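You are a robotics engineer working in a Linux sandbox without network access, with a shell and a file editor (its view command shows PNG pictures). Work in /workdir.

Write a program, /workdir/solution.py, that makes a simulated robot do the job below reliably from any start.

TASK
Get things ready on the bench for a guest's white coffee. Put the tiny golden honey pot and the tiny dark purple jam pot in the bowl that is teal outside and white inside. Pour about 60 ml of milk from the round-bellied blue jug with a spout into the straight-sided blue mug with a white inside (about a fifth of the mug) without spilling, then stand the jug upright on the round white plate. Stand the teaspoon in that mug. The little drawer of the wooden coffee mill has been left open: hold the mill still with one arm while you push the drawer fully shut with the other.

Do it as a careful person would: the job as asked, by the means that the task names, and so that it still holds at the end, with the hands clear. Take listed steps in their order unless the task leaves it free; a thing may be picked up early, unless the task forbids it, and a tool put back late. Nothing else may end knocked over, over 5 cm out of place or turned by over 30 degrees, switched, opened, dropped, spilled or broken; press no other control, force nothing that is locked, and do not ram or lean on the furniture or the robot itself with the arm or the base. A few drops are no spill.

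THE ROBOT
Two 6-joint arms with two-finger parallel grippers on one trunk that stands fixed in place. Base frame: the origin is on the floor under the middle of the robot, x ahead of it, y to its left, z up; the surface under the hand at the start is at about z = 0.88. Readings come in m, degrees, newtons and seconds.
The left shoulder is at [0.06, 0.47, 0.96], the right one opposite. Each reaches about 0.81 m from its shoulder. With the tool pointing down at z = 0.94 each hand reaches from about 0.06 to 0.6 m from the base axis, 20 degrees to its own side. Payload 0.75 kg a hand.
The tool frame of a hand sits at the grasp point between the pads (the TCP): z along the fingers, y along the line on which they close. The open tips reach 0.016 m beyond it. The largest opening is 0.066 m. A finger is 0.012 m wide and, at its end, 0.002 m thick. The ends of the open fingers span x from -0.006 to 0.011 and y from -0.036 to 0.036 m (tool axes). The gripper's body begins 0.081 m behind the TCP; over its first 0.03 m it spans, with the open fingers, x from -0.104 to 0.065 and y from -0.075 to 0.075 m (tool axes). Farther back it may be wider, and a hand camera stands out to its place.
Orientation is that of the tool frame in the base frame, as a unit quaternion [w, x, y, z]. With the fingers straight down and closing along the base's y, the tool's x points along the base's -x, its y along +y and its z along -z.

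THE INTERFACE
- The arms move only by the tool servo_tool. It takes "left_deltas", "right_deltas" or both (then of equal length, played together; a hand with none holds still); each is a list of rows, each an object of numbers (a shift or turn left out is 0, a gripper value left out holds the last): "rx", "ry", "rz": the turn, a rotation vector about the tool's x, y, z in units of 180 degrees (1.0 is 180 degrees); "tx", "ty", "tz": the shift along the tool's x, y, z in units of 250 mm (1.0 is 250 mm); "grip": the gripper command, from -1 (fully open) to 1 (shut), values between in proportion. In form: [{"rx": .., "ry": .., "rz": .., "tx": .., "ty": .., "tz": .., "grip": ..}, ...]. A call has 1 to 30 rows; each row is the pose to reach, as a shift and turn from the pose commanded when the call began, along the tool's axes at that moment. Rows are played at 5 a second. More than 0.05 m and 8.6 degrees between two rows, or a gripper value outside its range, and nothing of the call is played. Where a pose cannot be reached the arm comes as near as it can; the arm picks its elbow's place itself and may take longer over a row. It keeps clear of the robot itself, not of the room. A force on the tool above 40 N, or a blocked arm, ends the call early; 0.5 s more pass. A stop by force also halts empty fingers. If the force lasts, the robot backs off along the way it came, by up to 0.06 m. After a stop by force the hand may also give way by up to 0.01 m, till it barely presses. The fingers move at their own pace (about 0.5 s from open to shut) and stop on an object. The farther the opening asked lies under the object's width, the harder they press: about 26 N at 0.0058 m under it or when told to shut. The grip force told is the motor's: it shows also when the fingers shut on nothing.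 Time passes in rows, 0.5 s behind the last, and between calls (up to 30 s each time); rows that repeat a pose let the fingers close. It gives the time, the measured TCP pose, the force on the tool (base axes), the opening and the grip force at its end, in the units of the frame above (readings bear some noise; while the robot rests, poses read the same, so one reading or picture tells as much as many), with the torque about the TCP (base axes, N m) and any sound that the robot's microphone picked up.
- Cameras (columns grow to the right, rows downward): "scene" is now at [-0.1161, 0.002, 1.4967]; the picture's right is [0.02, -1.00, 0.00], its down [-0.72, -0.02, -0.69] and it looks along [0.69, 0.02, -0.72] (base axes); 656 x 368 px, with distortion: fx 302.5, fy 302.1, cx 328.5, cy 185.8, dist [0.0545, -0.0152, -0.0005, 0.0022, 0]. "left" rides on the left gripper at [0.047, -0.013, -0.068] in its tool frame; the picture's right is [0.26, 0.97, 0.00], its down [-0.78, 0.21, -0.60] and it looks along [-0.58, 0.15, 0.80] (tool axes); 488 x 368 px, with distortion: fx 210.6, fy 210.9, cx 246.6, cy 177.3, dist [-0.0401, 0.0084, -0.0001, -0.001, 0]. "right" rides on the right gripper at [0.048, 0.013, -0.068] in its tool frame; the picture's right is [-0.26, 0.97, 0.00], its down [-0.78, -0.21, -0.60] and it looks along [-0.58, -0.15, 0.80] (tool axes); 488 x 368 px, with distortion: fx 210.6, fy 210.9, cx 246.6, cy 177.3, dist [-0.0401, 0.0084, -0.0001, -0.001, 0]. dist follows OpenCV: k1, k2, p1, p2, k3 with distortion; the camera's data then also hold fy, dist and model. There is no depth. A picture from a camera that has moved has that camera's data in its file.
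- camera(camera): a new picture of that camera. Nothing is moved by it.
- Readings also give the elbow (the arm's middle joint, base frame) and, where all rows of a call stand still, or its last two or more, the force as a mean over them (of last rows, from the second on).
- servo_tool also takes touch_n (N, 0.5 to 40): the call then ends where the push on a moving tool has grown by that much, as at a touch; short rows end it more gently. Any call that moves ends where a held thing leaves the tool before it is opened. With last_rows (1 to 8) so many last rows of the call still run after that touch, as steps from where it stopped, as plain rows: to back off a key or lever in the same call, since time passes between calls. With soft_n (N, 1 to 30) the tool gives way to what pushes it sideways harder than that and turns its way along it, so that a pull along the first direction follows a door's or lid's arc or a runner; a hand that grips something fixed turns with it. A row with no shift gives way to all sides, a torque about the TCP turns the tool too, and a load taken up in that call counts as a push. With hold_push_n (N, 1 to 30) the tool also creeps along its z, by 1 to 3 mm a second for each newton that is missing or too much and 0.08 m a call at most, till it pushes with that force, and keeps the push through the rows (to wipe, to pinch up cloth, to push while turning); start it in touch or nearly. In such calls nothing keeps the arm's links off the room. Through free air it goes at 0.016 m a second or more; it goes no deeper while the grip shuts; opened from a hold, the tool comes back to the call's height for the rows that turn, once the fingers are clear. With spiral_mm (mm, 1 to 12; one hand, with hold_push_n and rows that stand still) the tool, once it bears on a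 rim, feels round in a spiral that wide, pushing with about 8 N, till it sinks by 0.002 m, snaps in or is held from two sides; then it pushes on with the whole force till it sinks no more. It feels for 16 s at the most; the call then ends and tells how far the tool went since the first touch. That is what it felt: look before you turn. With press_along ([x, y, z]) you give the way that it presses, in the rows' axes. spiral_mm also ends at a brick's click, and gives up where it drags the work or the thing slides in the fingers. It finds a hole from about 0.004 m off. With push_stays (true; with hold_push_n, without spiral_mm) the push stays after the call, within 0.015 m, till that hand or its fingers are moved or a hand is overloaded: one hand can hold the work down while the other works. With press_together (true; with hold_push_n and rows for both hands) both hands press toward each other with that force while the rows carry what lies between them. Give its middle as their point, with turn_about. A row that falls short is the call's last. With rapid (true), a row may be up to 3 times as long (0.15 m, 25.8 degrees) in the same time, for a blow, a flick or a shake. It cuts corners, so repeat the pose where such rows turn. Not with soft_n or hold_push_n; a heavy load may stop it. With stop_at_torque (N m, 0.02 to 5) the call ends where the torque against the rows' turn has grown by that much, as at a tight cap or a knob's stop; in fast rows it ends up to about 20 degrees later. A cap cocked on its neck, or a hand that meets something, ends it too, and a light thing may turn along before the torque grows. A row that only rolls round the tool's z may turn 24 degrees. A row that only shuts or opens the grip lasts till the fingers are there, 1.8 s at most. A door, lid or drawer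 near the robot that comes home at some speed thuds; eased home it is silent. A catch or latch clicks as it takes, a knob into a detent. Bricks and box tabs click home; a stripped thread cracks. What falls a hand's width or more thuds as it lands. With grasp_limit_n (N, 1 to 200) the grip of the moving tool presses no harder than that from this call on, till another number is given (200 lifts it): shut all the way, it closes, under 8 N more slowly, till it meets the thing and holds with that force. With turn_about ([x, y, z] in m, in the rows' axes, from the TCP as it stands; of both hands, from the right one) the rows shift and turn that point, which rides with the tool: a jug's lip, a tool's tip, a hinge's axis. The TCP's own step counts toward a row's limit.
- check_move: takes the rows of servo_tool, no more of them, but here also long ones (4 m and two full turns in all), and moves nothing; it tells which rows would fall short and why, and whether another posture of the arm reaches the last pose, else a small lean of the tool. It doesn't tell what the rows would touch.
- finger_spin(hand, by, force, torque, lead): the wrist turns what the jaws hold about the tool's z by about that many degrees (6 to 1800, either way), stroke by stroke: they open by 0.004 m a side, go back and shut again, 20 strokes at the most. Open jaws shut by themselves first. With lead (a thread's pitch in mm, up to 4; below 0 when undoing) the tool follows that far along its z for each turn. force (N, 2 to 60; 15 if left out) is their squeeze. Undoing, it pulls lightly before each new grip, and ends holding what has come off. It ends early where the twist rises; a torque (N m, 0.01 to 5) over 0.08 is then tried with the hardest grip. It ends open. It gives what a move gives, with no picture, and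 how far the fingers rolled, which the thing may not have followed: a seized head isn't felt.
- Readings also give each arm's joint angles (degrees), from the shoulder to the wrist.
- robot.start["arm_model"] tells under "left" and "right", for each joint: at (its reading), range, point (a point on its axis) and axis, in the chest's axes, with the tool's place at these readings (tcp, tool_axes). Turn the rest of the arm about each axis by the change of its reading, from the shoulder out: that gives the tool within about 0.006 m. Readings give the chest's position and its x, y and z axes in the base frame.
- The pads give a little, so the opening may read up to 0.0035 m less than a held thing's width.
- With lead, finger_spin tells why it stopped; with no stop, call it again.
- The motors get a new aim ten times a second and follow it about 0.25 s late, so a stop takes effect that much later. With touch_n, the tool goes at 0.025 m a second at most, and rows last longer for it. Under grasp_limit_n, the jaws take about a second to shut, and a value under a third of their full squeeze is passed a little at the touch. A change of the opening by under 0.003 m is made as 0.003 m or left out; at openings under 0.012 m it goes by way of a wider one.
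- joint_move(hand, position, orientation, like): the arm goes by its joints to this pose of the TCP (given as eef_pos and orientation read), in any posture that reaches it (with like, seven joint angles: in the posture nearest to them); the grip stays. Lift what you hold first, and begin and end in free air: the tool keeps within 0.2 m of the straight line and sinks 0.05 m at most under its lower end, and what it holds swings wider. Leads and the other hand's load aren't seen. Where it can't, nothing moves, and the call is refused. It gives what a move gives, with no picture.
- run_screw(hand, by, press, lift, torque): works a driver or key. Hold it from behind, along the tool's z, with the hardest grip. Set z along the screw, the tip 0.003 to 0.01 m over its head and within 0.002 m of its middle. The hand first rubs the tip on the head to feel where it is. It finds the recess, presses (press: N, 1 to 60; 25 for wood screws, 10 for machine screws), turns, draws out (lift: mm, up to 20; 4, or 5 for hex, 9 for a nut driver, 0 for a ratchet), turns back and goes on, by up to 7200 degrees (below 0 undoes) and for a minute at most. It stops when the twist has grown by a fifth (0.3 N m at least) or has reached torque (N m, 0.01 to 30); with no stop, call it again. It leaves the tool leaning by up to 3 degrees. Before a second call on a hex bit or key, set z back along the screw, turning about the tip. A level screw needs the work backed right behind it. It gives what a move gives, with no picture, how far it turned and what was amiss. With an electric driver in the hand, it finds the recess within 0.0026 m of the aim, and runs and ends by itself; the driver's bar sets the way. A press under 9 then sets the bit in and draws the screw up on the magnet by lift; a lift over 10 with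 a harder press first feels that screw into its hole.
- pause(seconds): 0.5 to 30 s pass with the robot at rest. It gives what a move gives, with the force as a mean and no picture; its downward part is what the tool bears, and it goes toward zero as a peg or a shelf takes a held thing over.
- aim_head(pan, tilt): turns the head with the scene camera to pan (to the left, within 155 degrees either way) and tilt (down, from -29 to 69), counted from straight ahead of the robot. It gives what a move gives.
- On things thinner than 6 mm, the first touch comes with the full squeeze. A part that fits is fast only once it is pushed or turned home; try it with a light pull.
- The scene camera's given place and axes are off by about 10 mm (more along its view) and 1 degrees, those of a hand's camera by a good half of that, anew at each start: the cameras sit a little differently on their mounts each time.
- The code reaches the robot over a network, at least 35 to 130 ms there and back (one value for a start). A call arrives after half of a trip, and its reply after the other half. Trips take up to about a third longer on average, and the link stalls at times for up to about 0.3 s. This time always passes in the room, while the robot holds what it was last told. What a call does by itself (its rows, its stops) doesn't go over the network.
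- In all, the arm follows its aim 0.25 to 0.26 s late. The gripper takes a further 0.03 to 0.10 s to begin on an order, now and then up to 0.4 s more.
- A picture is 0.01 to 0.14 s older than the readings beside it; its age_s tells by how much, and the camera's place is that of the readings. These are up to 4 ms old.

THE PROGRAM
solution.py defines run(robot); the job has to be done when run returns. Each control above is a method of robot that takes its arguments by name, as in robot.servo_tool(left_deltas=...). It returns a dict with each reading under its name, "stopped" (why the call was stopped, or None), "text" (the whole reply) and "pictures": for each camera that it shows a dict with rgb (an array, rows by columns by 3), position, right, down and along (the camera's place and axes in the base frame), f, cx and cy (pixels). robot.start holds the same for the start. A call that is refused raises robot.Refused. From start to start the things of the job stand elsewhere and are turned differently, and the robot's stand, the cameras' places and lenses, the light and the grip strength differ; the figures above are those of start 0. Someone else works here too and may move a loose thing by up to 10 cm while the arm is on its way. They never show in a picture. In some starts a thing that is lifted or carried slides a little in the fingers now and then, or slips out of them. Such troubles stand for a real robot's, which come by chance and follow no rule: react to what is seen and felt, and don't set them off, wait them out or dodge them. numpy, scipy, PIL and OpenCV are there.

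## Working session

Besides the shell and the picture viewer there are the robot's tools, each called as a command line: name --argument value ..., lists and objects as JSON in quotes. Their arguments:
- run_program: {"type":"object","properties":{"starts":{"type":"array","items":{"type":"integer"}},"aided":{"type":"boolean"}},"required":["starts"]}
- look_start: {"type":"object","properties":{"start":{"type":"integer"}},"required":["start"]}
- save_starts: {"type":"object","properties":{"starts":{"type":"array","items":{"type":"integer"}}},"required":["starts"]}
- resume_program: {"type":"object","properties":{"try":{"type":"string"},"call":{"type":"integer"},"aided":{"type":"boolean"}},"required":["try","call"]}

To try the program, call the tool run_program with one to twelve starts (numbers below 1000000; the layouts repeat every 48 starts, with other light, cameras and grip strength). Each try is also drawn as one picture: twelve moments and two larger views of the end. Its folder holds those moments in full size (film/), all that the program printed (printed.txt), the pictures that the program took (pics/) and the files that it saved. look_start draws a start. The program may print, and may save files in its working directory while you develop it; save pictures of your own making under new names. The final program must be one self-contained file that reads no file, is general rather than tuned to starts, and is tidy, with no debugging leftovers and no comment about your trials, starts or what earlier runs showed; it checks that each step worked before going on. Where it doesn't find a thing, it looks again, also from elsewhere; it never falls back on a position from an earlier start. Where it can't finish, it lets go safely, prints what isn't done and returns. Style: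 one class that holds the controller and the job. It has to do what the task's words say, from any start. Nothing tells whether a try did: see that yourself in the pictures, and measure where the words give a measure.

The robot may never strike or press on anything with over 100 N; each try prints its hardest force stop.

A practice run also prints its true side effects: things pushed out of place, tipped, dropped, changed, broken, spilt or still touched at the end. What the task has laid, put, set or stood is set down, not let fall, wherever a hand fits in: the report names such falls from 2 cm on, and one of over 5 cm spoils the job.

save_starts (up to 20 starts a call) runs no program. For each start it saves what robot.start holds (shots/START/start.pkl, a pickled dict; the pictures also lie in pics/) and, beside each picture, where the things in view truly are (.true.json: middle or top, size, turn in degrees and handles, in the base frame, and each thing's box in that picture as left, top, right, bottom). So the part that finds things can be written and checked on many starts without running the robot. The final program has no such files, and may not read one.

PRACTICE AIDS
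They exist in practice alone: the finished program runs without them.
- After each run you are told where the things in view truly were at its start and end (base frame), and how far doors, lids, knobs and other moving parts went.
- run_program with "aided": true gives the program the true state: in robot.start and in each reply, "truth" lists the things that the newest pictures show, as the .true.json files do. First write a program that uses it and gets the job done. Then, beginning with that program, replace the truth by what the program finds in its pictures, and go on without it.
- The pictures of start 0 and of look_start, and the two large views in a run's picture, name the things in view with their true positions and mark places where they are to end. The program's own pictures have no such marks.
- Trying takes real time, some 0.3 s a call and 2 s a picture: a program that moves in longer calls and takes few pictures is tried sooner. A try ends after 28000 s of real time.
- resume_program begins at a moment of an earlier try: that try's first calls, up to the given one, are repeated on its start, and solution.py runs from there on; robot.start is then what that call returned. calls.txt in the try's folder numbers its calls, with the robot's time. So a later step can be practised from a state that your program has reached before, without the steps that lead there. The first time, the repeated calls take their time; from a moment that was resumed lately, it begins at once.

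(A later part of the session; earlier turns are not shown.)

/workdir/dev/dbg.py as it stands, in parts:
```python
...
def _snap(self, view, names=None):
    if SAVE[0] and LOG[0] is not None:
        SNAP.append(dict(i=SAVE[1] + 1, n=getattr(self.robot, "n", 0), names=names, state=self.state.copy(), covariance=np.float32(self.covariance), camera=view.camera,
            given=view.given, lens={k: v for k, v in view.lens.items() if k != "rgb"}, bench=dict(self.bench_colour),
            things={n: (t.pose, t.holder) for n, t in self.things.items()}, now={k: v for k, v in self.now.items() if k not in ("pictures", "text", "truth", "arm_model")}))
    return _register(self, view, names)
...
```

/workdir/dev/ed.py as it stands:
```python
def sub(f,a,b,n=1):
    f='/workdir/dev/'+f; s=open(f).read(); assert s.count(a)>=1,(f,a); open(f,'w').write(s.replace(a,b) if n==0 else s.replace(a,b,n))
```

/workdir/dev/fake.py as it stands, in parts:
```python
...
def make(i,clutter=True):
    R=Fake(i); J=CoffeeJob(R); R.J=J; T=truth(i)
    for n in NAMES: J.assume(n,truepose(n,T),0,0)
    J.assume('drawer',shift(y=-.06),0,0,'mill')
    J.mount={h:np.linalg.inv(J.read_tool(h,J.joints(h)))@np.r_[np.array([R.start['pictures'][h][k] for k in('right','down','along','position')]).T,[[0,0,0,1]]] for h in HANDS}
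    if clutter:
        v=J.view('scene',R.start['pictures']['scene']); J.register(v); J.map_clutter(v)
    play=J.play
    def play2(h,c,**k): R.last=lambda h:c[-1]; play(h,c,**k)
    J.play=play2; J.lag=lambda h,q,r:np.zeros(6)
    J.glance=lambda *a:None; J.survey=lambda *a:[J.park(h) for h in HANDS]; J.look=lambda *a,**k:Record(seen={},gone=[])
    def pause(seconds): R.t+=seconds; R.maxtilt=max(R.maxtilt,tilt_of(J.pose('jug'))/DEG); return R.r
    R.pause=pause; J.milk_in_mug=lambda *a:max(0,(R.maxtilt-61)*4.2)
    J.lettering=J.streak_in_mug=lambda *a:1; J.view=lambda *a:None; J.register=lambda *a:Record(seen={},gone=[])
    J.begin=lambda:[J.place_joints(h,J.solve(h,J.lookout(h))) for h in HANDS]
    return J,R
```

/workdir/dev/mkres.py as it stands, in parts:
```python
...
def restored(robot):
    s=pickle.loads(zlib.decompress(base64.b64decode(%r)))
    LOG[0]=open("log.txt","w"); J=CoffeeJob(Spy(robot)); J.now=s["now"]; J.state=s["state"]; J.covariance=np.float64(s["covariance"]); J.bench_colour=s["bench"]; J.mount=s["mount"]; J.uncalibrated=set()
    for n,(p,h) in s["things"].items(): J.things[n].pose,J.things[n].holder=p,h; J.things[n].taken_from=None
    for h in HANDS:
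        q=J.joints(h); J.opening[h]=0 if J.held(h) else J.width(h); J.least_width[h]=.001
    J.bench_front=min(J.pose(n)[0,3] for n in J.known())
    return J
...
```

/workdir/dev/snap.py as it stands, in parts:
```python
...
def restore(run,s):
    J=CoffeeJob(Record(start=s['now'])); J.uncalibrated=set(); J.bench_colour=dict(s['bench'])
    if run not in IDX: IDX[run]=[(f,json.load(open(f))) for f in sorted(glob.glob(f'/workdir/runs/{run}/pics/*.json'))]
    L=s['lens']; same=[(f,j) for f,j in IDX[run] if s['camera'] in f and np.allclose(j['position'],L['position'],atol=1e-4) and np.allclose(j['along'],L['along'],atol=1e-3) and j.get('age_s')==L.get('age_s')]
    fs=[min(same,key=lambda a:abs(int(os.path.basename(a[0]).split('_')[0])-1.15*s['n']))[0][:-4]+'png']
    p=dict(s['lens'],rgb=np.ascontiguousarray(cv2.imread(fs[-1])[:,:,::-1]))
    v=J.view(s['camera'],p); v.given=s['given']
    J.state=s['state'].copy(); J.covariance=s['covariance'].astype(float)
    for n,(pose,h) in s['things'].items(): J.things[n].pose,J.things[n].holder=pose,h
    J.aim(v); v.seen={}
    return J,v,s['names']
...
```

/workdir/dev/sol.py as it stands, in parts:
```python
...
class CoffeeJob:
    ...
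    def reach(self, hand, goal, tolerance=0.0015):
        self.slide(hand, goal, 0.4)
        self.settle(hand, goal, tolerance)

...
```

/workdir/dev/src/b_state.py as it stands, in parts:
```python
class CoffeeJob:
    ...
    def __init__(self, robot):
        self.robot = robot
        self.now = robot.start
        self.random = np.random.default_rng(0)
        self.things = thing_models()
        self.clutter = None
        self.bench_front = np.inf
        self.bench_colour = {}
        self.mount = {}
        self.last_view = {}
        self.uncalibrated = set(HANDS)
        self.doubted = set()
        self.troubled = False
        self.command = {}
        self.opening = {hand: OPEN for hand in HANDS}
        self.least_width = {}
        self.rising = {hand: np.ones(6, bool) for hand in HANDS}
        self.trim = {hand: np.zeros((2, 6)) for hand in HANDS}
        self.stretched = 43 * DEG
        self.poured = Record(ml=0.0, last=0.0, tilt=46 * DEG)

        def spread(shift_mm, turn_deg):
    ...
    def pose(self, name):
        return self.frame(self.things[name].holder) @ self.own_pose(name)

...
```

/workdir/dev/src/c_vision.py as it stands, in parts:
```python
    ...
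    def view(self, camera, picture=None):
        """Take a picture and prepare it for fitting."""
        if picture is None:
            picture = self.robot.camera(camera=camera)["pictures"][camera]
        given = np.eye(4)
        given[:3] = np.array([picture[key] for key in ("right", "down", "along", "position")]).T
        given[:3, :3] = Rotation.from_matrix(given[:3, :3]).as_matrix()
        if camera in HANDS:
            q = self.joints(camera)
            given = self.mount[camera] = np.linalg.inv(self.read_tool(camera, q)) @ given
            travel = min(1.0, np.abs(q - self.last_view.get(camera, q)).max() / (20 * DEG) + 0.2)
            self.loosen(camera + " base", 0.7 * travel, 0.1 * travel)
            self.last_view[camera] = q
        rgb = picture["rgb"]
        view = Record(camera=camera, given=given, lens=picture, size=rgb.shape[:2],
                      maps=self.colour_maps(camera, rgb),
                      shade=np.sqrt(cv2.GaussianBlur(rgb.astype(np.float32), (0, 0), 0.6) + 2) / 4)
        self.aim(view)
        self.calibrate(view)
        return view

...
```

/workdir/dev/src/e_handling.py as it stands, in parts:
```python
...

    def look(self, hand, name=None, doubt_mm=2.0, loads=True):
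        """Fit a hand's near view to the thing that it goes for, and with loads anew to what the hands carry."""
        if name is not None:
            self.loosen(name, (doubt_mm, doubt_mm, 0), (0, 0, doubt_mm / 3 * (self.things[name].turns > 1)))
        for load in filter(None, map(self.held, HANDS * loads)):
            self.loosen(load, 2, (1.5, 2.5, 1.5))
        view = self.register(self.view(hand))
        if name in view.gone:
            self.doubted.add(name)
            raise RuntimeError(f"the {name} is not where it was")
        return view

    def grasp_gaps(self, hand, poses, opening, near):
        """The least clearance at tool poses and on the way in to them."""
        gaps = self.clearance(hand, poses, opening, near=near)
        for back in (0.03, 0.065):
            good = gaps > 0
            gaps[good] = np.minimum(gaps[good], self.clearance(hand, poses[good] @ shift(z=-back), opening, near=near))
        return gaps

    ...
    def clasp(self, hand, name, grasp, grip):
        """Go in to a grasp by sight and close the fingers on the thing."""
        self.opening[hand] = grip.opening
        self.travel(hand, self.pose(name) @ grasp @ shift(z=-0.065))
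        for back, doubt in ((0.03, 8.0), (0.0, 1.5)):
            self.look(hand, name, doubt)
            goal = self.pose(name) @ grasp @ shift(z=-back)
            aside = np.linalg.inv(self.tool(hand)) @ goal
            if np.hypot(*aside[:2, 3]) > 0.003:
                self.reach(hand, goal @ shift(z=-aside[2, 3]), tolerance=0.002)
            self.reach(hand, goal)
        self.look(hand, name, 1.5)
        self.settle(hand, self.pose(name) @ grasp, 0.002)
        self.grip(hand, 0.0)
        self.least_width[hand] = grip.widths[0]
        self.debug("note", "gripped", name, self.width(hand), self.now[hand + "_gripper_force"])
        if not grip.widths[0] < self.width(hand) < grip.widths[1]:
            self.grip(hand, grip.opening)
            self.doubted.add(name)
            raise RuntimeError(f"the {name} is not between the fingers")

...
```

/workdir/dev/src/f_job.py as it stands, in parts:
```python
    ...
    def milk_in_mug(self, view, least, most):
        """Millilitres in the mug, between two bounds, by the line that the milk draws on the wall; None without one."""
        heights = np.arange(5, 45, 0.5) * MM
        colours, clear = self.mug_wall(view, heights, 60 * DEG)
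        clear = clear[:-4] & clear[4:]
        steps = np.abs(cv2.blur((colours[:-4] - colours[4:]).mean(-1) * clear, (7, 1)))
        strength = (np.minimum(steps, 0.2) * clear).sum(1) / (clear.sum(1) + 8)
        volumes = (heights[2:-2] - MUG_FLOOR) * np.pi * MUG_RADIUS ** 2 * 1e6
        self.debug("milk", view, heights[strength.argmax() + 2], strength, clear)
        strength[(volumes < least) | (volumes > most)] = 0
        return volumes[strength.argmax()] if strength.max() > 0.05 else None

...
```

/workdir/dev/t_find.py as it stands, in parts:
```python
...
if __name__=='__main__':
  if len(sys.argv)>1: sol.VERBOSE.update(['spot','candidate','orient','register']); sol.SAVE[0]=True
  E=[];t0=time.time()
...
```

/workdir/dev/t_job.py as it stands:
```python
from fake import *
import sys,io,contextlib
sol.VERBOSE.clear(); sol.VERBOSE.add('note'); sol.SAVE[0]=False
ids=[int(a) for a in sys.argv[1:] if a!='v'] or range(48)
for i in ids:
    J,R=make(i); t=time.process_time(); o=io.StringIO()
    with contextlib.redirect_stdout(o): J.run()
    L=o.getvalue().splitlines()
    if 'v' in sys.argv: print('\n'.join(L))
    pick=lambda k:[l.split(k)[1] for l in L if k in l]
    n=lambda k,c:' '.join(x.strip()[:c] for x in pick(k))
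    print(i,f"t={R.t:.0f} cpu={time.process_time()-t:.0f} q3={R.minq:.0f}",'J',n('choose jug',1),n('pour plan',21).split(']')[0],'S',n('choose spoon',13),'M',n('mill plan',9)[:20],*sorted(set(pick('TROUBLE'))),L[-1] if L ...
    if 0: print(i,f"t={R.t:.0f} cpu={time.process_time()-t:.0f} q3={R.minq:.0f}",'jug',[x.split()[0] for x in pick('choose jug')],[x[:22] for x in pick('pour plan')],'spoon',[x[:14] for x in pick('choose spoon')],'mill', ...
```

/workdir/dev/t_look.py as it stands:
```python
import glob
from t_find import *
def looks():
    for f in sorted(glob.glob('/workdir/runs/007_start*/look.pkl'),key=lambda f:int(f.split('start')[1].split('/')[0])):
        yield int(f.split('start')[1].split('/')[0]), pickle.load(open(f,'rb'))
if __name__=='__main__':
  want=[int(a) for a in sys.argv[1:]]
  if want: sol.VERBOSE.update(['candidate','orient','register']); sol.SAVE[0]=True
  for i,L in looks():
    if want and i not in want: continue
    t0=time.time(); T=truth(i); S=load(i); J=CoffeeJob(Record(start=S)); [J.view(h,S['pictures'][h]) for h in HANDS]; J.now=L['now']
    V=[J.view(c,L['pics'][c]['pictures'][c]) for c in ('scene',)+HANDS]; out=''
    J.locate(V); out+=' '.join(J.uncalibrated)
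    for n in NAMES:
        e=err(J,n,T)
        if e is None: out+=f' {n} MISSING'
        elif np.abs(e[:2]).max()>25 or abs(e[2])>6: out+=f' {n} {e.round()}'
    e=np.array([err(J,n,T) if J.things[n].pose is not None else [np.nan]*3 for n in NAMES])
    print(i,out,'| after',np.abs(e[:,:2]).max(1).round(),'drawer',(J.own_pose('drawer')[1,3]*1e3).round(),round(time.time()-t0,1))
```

```bash
cd /workdir/dev; cat > /tmp/e.py <<'E'
from ed import sub
sub('src/c_vision.py','''        rgb = picture["rgb"]
        view =''','''        levels = picture["rgb"] + np.float32(14)
        gain = self.gain.setdefault(camera, max(1.0, 150 / np.percentile(levels[..., 0], 85)))
        rgb = np.uint8(np.clip(gain * levels - 13.5, 0, 255))
        view =''')
sub('src/c_vision.py','"""Take a picture and prepare it for fitting."""','"""Take a picture and prepare it for fitting; those of a dark camera are brightened."""')
sub('src/b_state.py','''        self.bench_colour = {}
''','''        self.gain = {}
        self.bench_colour = {}
''')
E
cp /tmp/e.py e_tmp.py; python3 e_tmp.py; grep -n "self.bench_colour = {}" src/*; sed -i 's/bench=dict(self.bench_colour),/bench=dict(self.bench_colour), gain=dict(self.gain),/' dbg.py; sed -i "s/J.bench_colour=dict(s\['bench'\])/J.bench_colour=dict(s['bench']); J.gain=dict(s.get('gain',dict(scene=1,left=1,right=1)))/" snap.py; sed -i 's/J.bench_colour=s\["bench"\];/J.bench_colour=s["bench"]; J.gain=s.get("gain",dict(scene=1,left=1,right=1));/' mkres.py; python3 build.py; export OMP_NUM_THREADS=1; sed -i "s/  if len(sys.argv)>1: sol.VERBOSE/  if 1<len(sys.argv)<4: sol.VERBOSE/" t_find.py; (python3 t_find.py $(seq 5000 5049) > /tmp/f1.txt 2>&1 &) ; python3 t_find.py $(seq 5050 5099) > /tmp/f2.txt 2>&1; sleep 15; cat /tmp/f1.txt /tmp/f2.txt
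```

```text
src/b_state.py:12:        self.bench_colour = {}
5007  mill [  1.  -3. 180.] | after [1. 3. 4. 3. 2. 4. 3. 2.]
5014  mug [ -0.   3. -26.] | after [3. 3. 2. 3. 2. 2. 3. 3.]
5021  mug [  8.   7. -18.] | after [9. 8. 5. 9. 6. 8. 8. 9.]
5022  mill [   1.    5. -178.] | after [2. 4. 6. 9. 3. 3. 5. 7.]
5028  mill [ -7.  -1. 180.] | after [5. 6. 9. 5. 7. 8. 7. 6.]
5029  spoon [  -6.   94. -174.] | after [ 4.  3.  4.  2.  4.  4.  5. 94.]
5031 right | after [0. 4. 2. 2. 2. 2. 1. 2.]
5040  mill [ -8.   1. 180.] | after [7. 7. 7. 8. 8. 8. 8. 8.]
5047 right mug [  4. -12. 166.] honey MISSING mill [  4. -12. 180.] | after [ 9. 12. 15. 10. nan 12. 12. 24.]
['jug', 'mug', 'bowl', 'plate', 'honey', 'jam', 'mill', 'spoon'] 
 [[3.7 4.  5.  3.8 3.6 4.7 4.2 3.1]
 [2.  2.1 2.5 2.  1.8 2.1 2.4 2.4]
 [0.7 0.7 0.  0.  0.  0.  0.5 0.5]] 209.99531960487366
5052  mug [ -3.   3. 169.] | after [3. 3. 7. 4. 5. 5. 4. 3.]
5062  mug [-0. -4. 32.] | after [5. 4. 7. 4. 6. 5. 2. 4.]
5069  mug [  7.   4. -24.] | after [8. 7. 5. 7. 6. 6. 8. 8.]
5070  mill [  8.  -5. 180.] | after [8. 7. 8. 9. 8. 6. 8. 8.]
5076  mill [-13.  -8. 179.] | after [13. 16. 10. 19. 12. 12. 13. 16.]
5078  mill [ -9.  -7. 179.] | after [ 8. 13.  8. 17.  6.  8.  9. 15.]
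5086  mill [-11.  -0. 180.] | after [ 9. 10.  7. 14.  9.  9. 11. 12.]
5095  mill [   5.    7. -179.] | after [ 6.  8.  4. 10.  6.  6.  7.  9.]
5097  mill [ -3.  -1. 180.] | after [2. 3. 4. 3. 3. 3. 3. 3.]
['jug', 'mug', 'bowl', 'plate', 'honey', 'jam', 'mill', 'spoon'] 
 [[3.6 3.7 4.2 3.7 3.9 3.9 3.5 3.4]
 [2.6 2.3 4.  2.3 2.9 3.  2.8 2.5]
 [0.6 0.6 0.  0.  0.  0.  0.5 0.5]] 206.04855942726135
```

```bash
cd /workdir/dev; export OMP_NUM_THREADS=1; grep -n "gain" src/*.py | head; (timeout 550 python3 t_first.py 0 > /tmp/f1.txt 2>&1 &) ; sleep 20; timeout 530 python3 t_first.py 1 > /tmp/f2.txt 2>&1; sleep 5; cat /tmp/f1.txt /tmp/f2.txt | wc -l; cat /tmp/f1.txt /tmp/f2.txt | grep -v "start[0-9]*  | err"
```

```text
src/b_state.py:11:        self.gain = {}
src/c_vision.py:4:        """How much each pixel is of each colour, judged against the colour of the bench."""
src/c_vision.py:46:        gain = self.gain.setdefault(camera, max(1.0, 150 / np.percentile(levels[..., 0], 85)))
src/c_vision.py:47:        rgb = np.uint8(np.clip(gain * levels - 13.5, 0, 255))
src/c_vision.py:71:        gain = 1 + k1 * square + k2 * square ** 2 + 2 * (p1 * y + p2 * x)
src/c_vision.py:72:        return np.c_[lens["cx"] + lens["f"] * (x * gain + p2 * square),
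src/c_vision.py:73:                     lens["cy"] + lens.get("fy", lens["f"]) * (y * gain + p1 * square)]
src/c_vision.py:258:            gain = np.eye(len(prior)) + self.covariance @ (slopes.T @ (slopes * trust[:, None]))
src/c_vision.py:259:            step = np.linalg.solve(gain, self.covariance @ (slopes.T @ (trust * misses)))
src/c_vision.py:262:        return np.linalg.solve(gain, self.covariance), misses - slopes @ step
80
skip 015_start0 AssertionError()
skip 015_start16 AssertionError()
skip 015_start3 AssertionError()
skip 015_start47 AssertionError()
037_start210  jam MISSING | err 7.0 gap 61.0 seen 0.82 0.77 0.85 4.8
skip 015_start0 AssertionError()
skip 015_start16 AssertionError()
skip 015_start3 AssertionError()
skip 015_start47 AssertionError()
```

```bash
cd /workdir/dev; cat > t_seen.py <<'E'
import glob,re,sys,collections
C=collections.Counter()
for f in sorted(glob.glob('/workdir/runs/0[3-9]*/log.txt')):
    L=[l.strip() for l in open(f) if l.startswith('  [') or l.startswith(' t=')]
    for i,l in enumerate(L):
        if ' gripped ' in l:
            name=l.split()[2]; R=[x for x in L[:i] if x.startswith('[')][-3:]
            if len(R)<3: continue
            key=tuple(int(f' {name}:' in x) for x in R); C[name,key]+=1
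            if not key[0] or not key[1]: print(f.split('/')[-2],l[:50],[x.split(' ',3)[3] for x in R])
for k in sorted(C): print(k,C[k])
E
python3 t_seen.py; grep -h MILK ../runs/03[0-9]*/log.txt | awk '{printf "%s/%s ", $6,$8}' | fold -w 200
```

```text
037_start203 t=84.8 gripped jug 0.0601 30.7 ['left drawer:0.77 jug:0.61 mill:0.57 mug:0.55 plate:0.99 spoon:0.72', 'left', 'left jug:0.76 mug:0.51 plate:0.97 spoon:0.62']
037_start205 t=187.2 gripped mill 0.0 25.6 ['right', 'right', 'right']
037_start206 t=213.9 gripped mill 0.0056 32.6 ['left drawer:0.56 mill:0.71', 'left', 'left']
('honey', (1, 1, 1)) 11
('jam', (1, 1, 1)) 11
('jug', (1, 0, 1)) 1
('jug', (1, 1, 1)) 68
('mill', (0, 0, 0)) 1
('mill', (1, 0, 0)) 1
('mill', (1, 1, 0)) 1
('mill', (1, 1, 1)) 8
('spoon', (1, 1, 0)) 1
('spoon', (1, 1, 1)) 12
0/0.026 12/0.064 45/0.074 57/0.078 5/0.093 44/0.112 59/0.108 0/0.023 0/0.019 2/0.048 17/0.048 63/0.053 0/0.031 0/0.026 40/0.079 51/0.080 59/0.071 0/0.029 16/0.083 49/0.092 56/0.089 0/0.044 16/0.063 51
/0.083 56/0.080 0/0.029 9/0.066 16/0.062 64/0.059 0/0.045 0/0.031 38/0.077 49/0.086 56/0.082 0/0.059 0/0.068 0/0.072 31/0.100 54/0.095 57/0.105 0/0.022 0/0.022 0/0.023 47/0.072 63/0.071 0/0.043 33/0.0
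76 47/0.073 54/0.080 61/0.084 
```

```bash
cd /workdir/dev; cat > e_tmp.py <<'E'
from ed import sub
sub('src/e_handling.py','''        if name in view.gone:
            self.doubted.add(name)
            raise RuntimeError(f"the {name} is not where it was")
        return view
''','''        if name in view.gone:
            self.miss(name)
        return view

    def miss(self, name):
        """Break off for a thing that isn't seen in its place, unless a search has already confirmed that place."""
        place, before = self.pose(name)[:3, 3], self.missed.get(name, np.inf)
        self.missed[name] = place
        if np.linalg.norm(place - before) > 0.015:
            self.doubted.add(name)
            raise RuntimeError(f"the {name} is not where it was")
''')
sub('src/e_handling.py','''        for back, doubt in ((0.03, 8.0), (0.0, 1.5)):
            self.look(hand, name, doubt)
            goal =''','''        if name not in self.look(hand, name, 8.0).seen:
            self.miss(name)
        for back in (0.03, 0.0):
            goal =''')
sub('src/e_handling.py','''            self.reach(hand, goal)
        self.look(hand, name, 1.5)
''','''            self.reach(hand, goal)
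            self.look(hand, name, 1.5, insist=back > 0)
''')
sub('src/e_handling.py','''doubt_mm=2.0, loads=True):
        """Fit a hand's near view to the thing that it goes for, and with loads anew to what the hands carry."""
''','''doubt_mm=2.0, loads=True, insist=True):
        """Fit a hand's near view to the thing that it goes for, and with loads anew to what the hands carry.

        With insist, the step is broken off if that thing is gone.
        """
''')
sub('src/e_handling.py','        if name in view.gone:\n            self.miss','        if insist and name in view.gone:\n            self.miss')
sub('src/b_state.py','''        self.doubted = set()
''','''        self.doubted = set()
        self.missed = {}
''')
sub('src/f_job.py','strength.max() > 0.05 else','strength.max() > 0.035 else')
sub('fake.py','J.look=lambda *a,**k:Record(seen={},gone=[])','J.look=lambda *a,**k:Record(seen=dict.fromkeys(J.things,1),gone=[])')
E
python3 e_tmp.py; python3 build.py debug; export OMP_NUM_THREADS=1; python3 t_job.py 0 11 9; grep -n "look" t_mv.py
```

```text
0 t=211 cpu=4 q3=47 J l 0.0123 [160.   8. S left 0.0384 [ M 0.0264 le 
11 t=219 cpu=4 q3=35 J l 0.0073 [330.   0. S left 0.0385 [ M 0.0287 le 
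9 t=197 cpu=4 q3=43 J r 0.0068 [320.  -8. S right 0.0378  M 0.0276 le 
```

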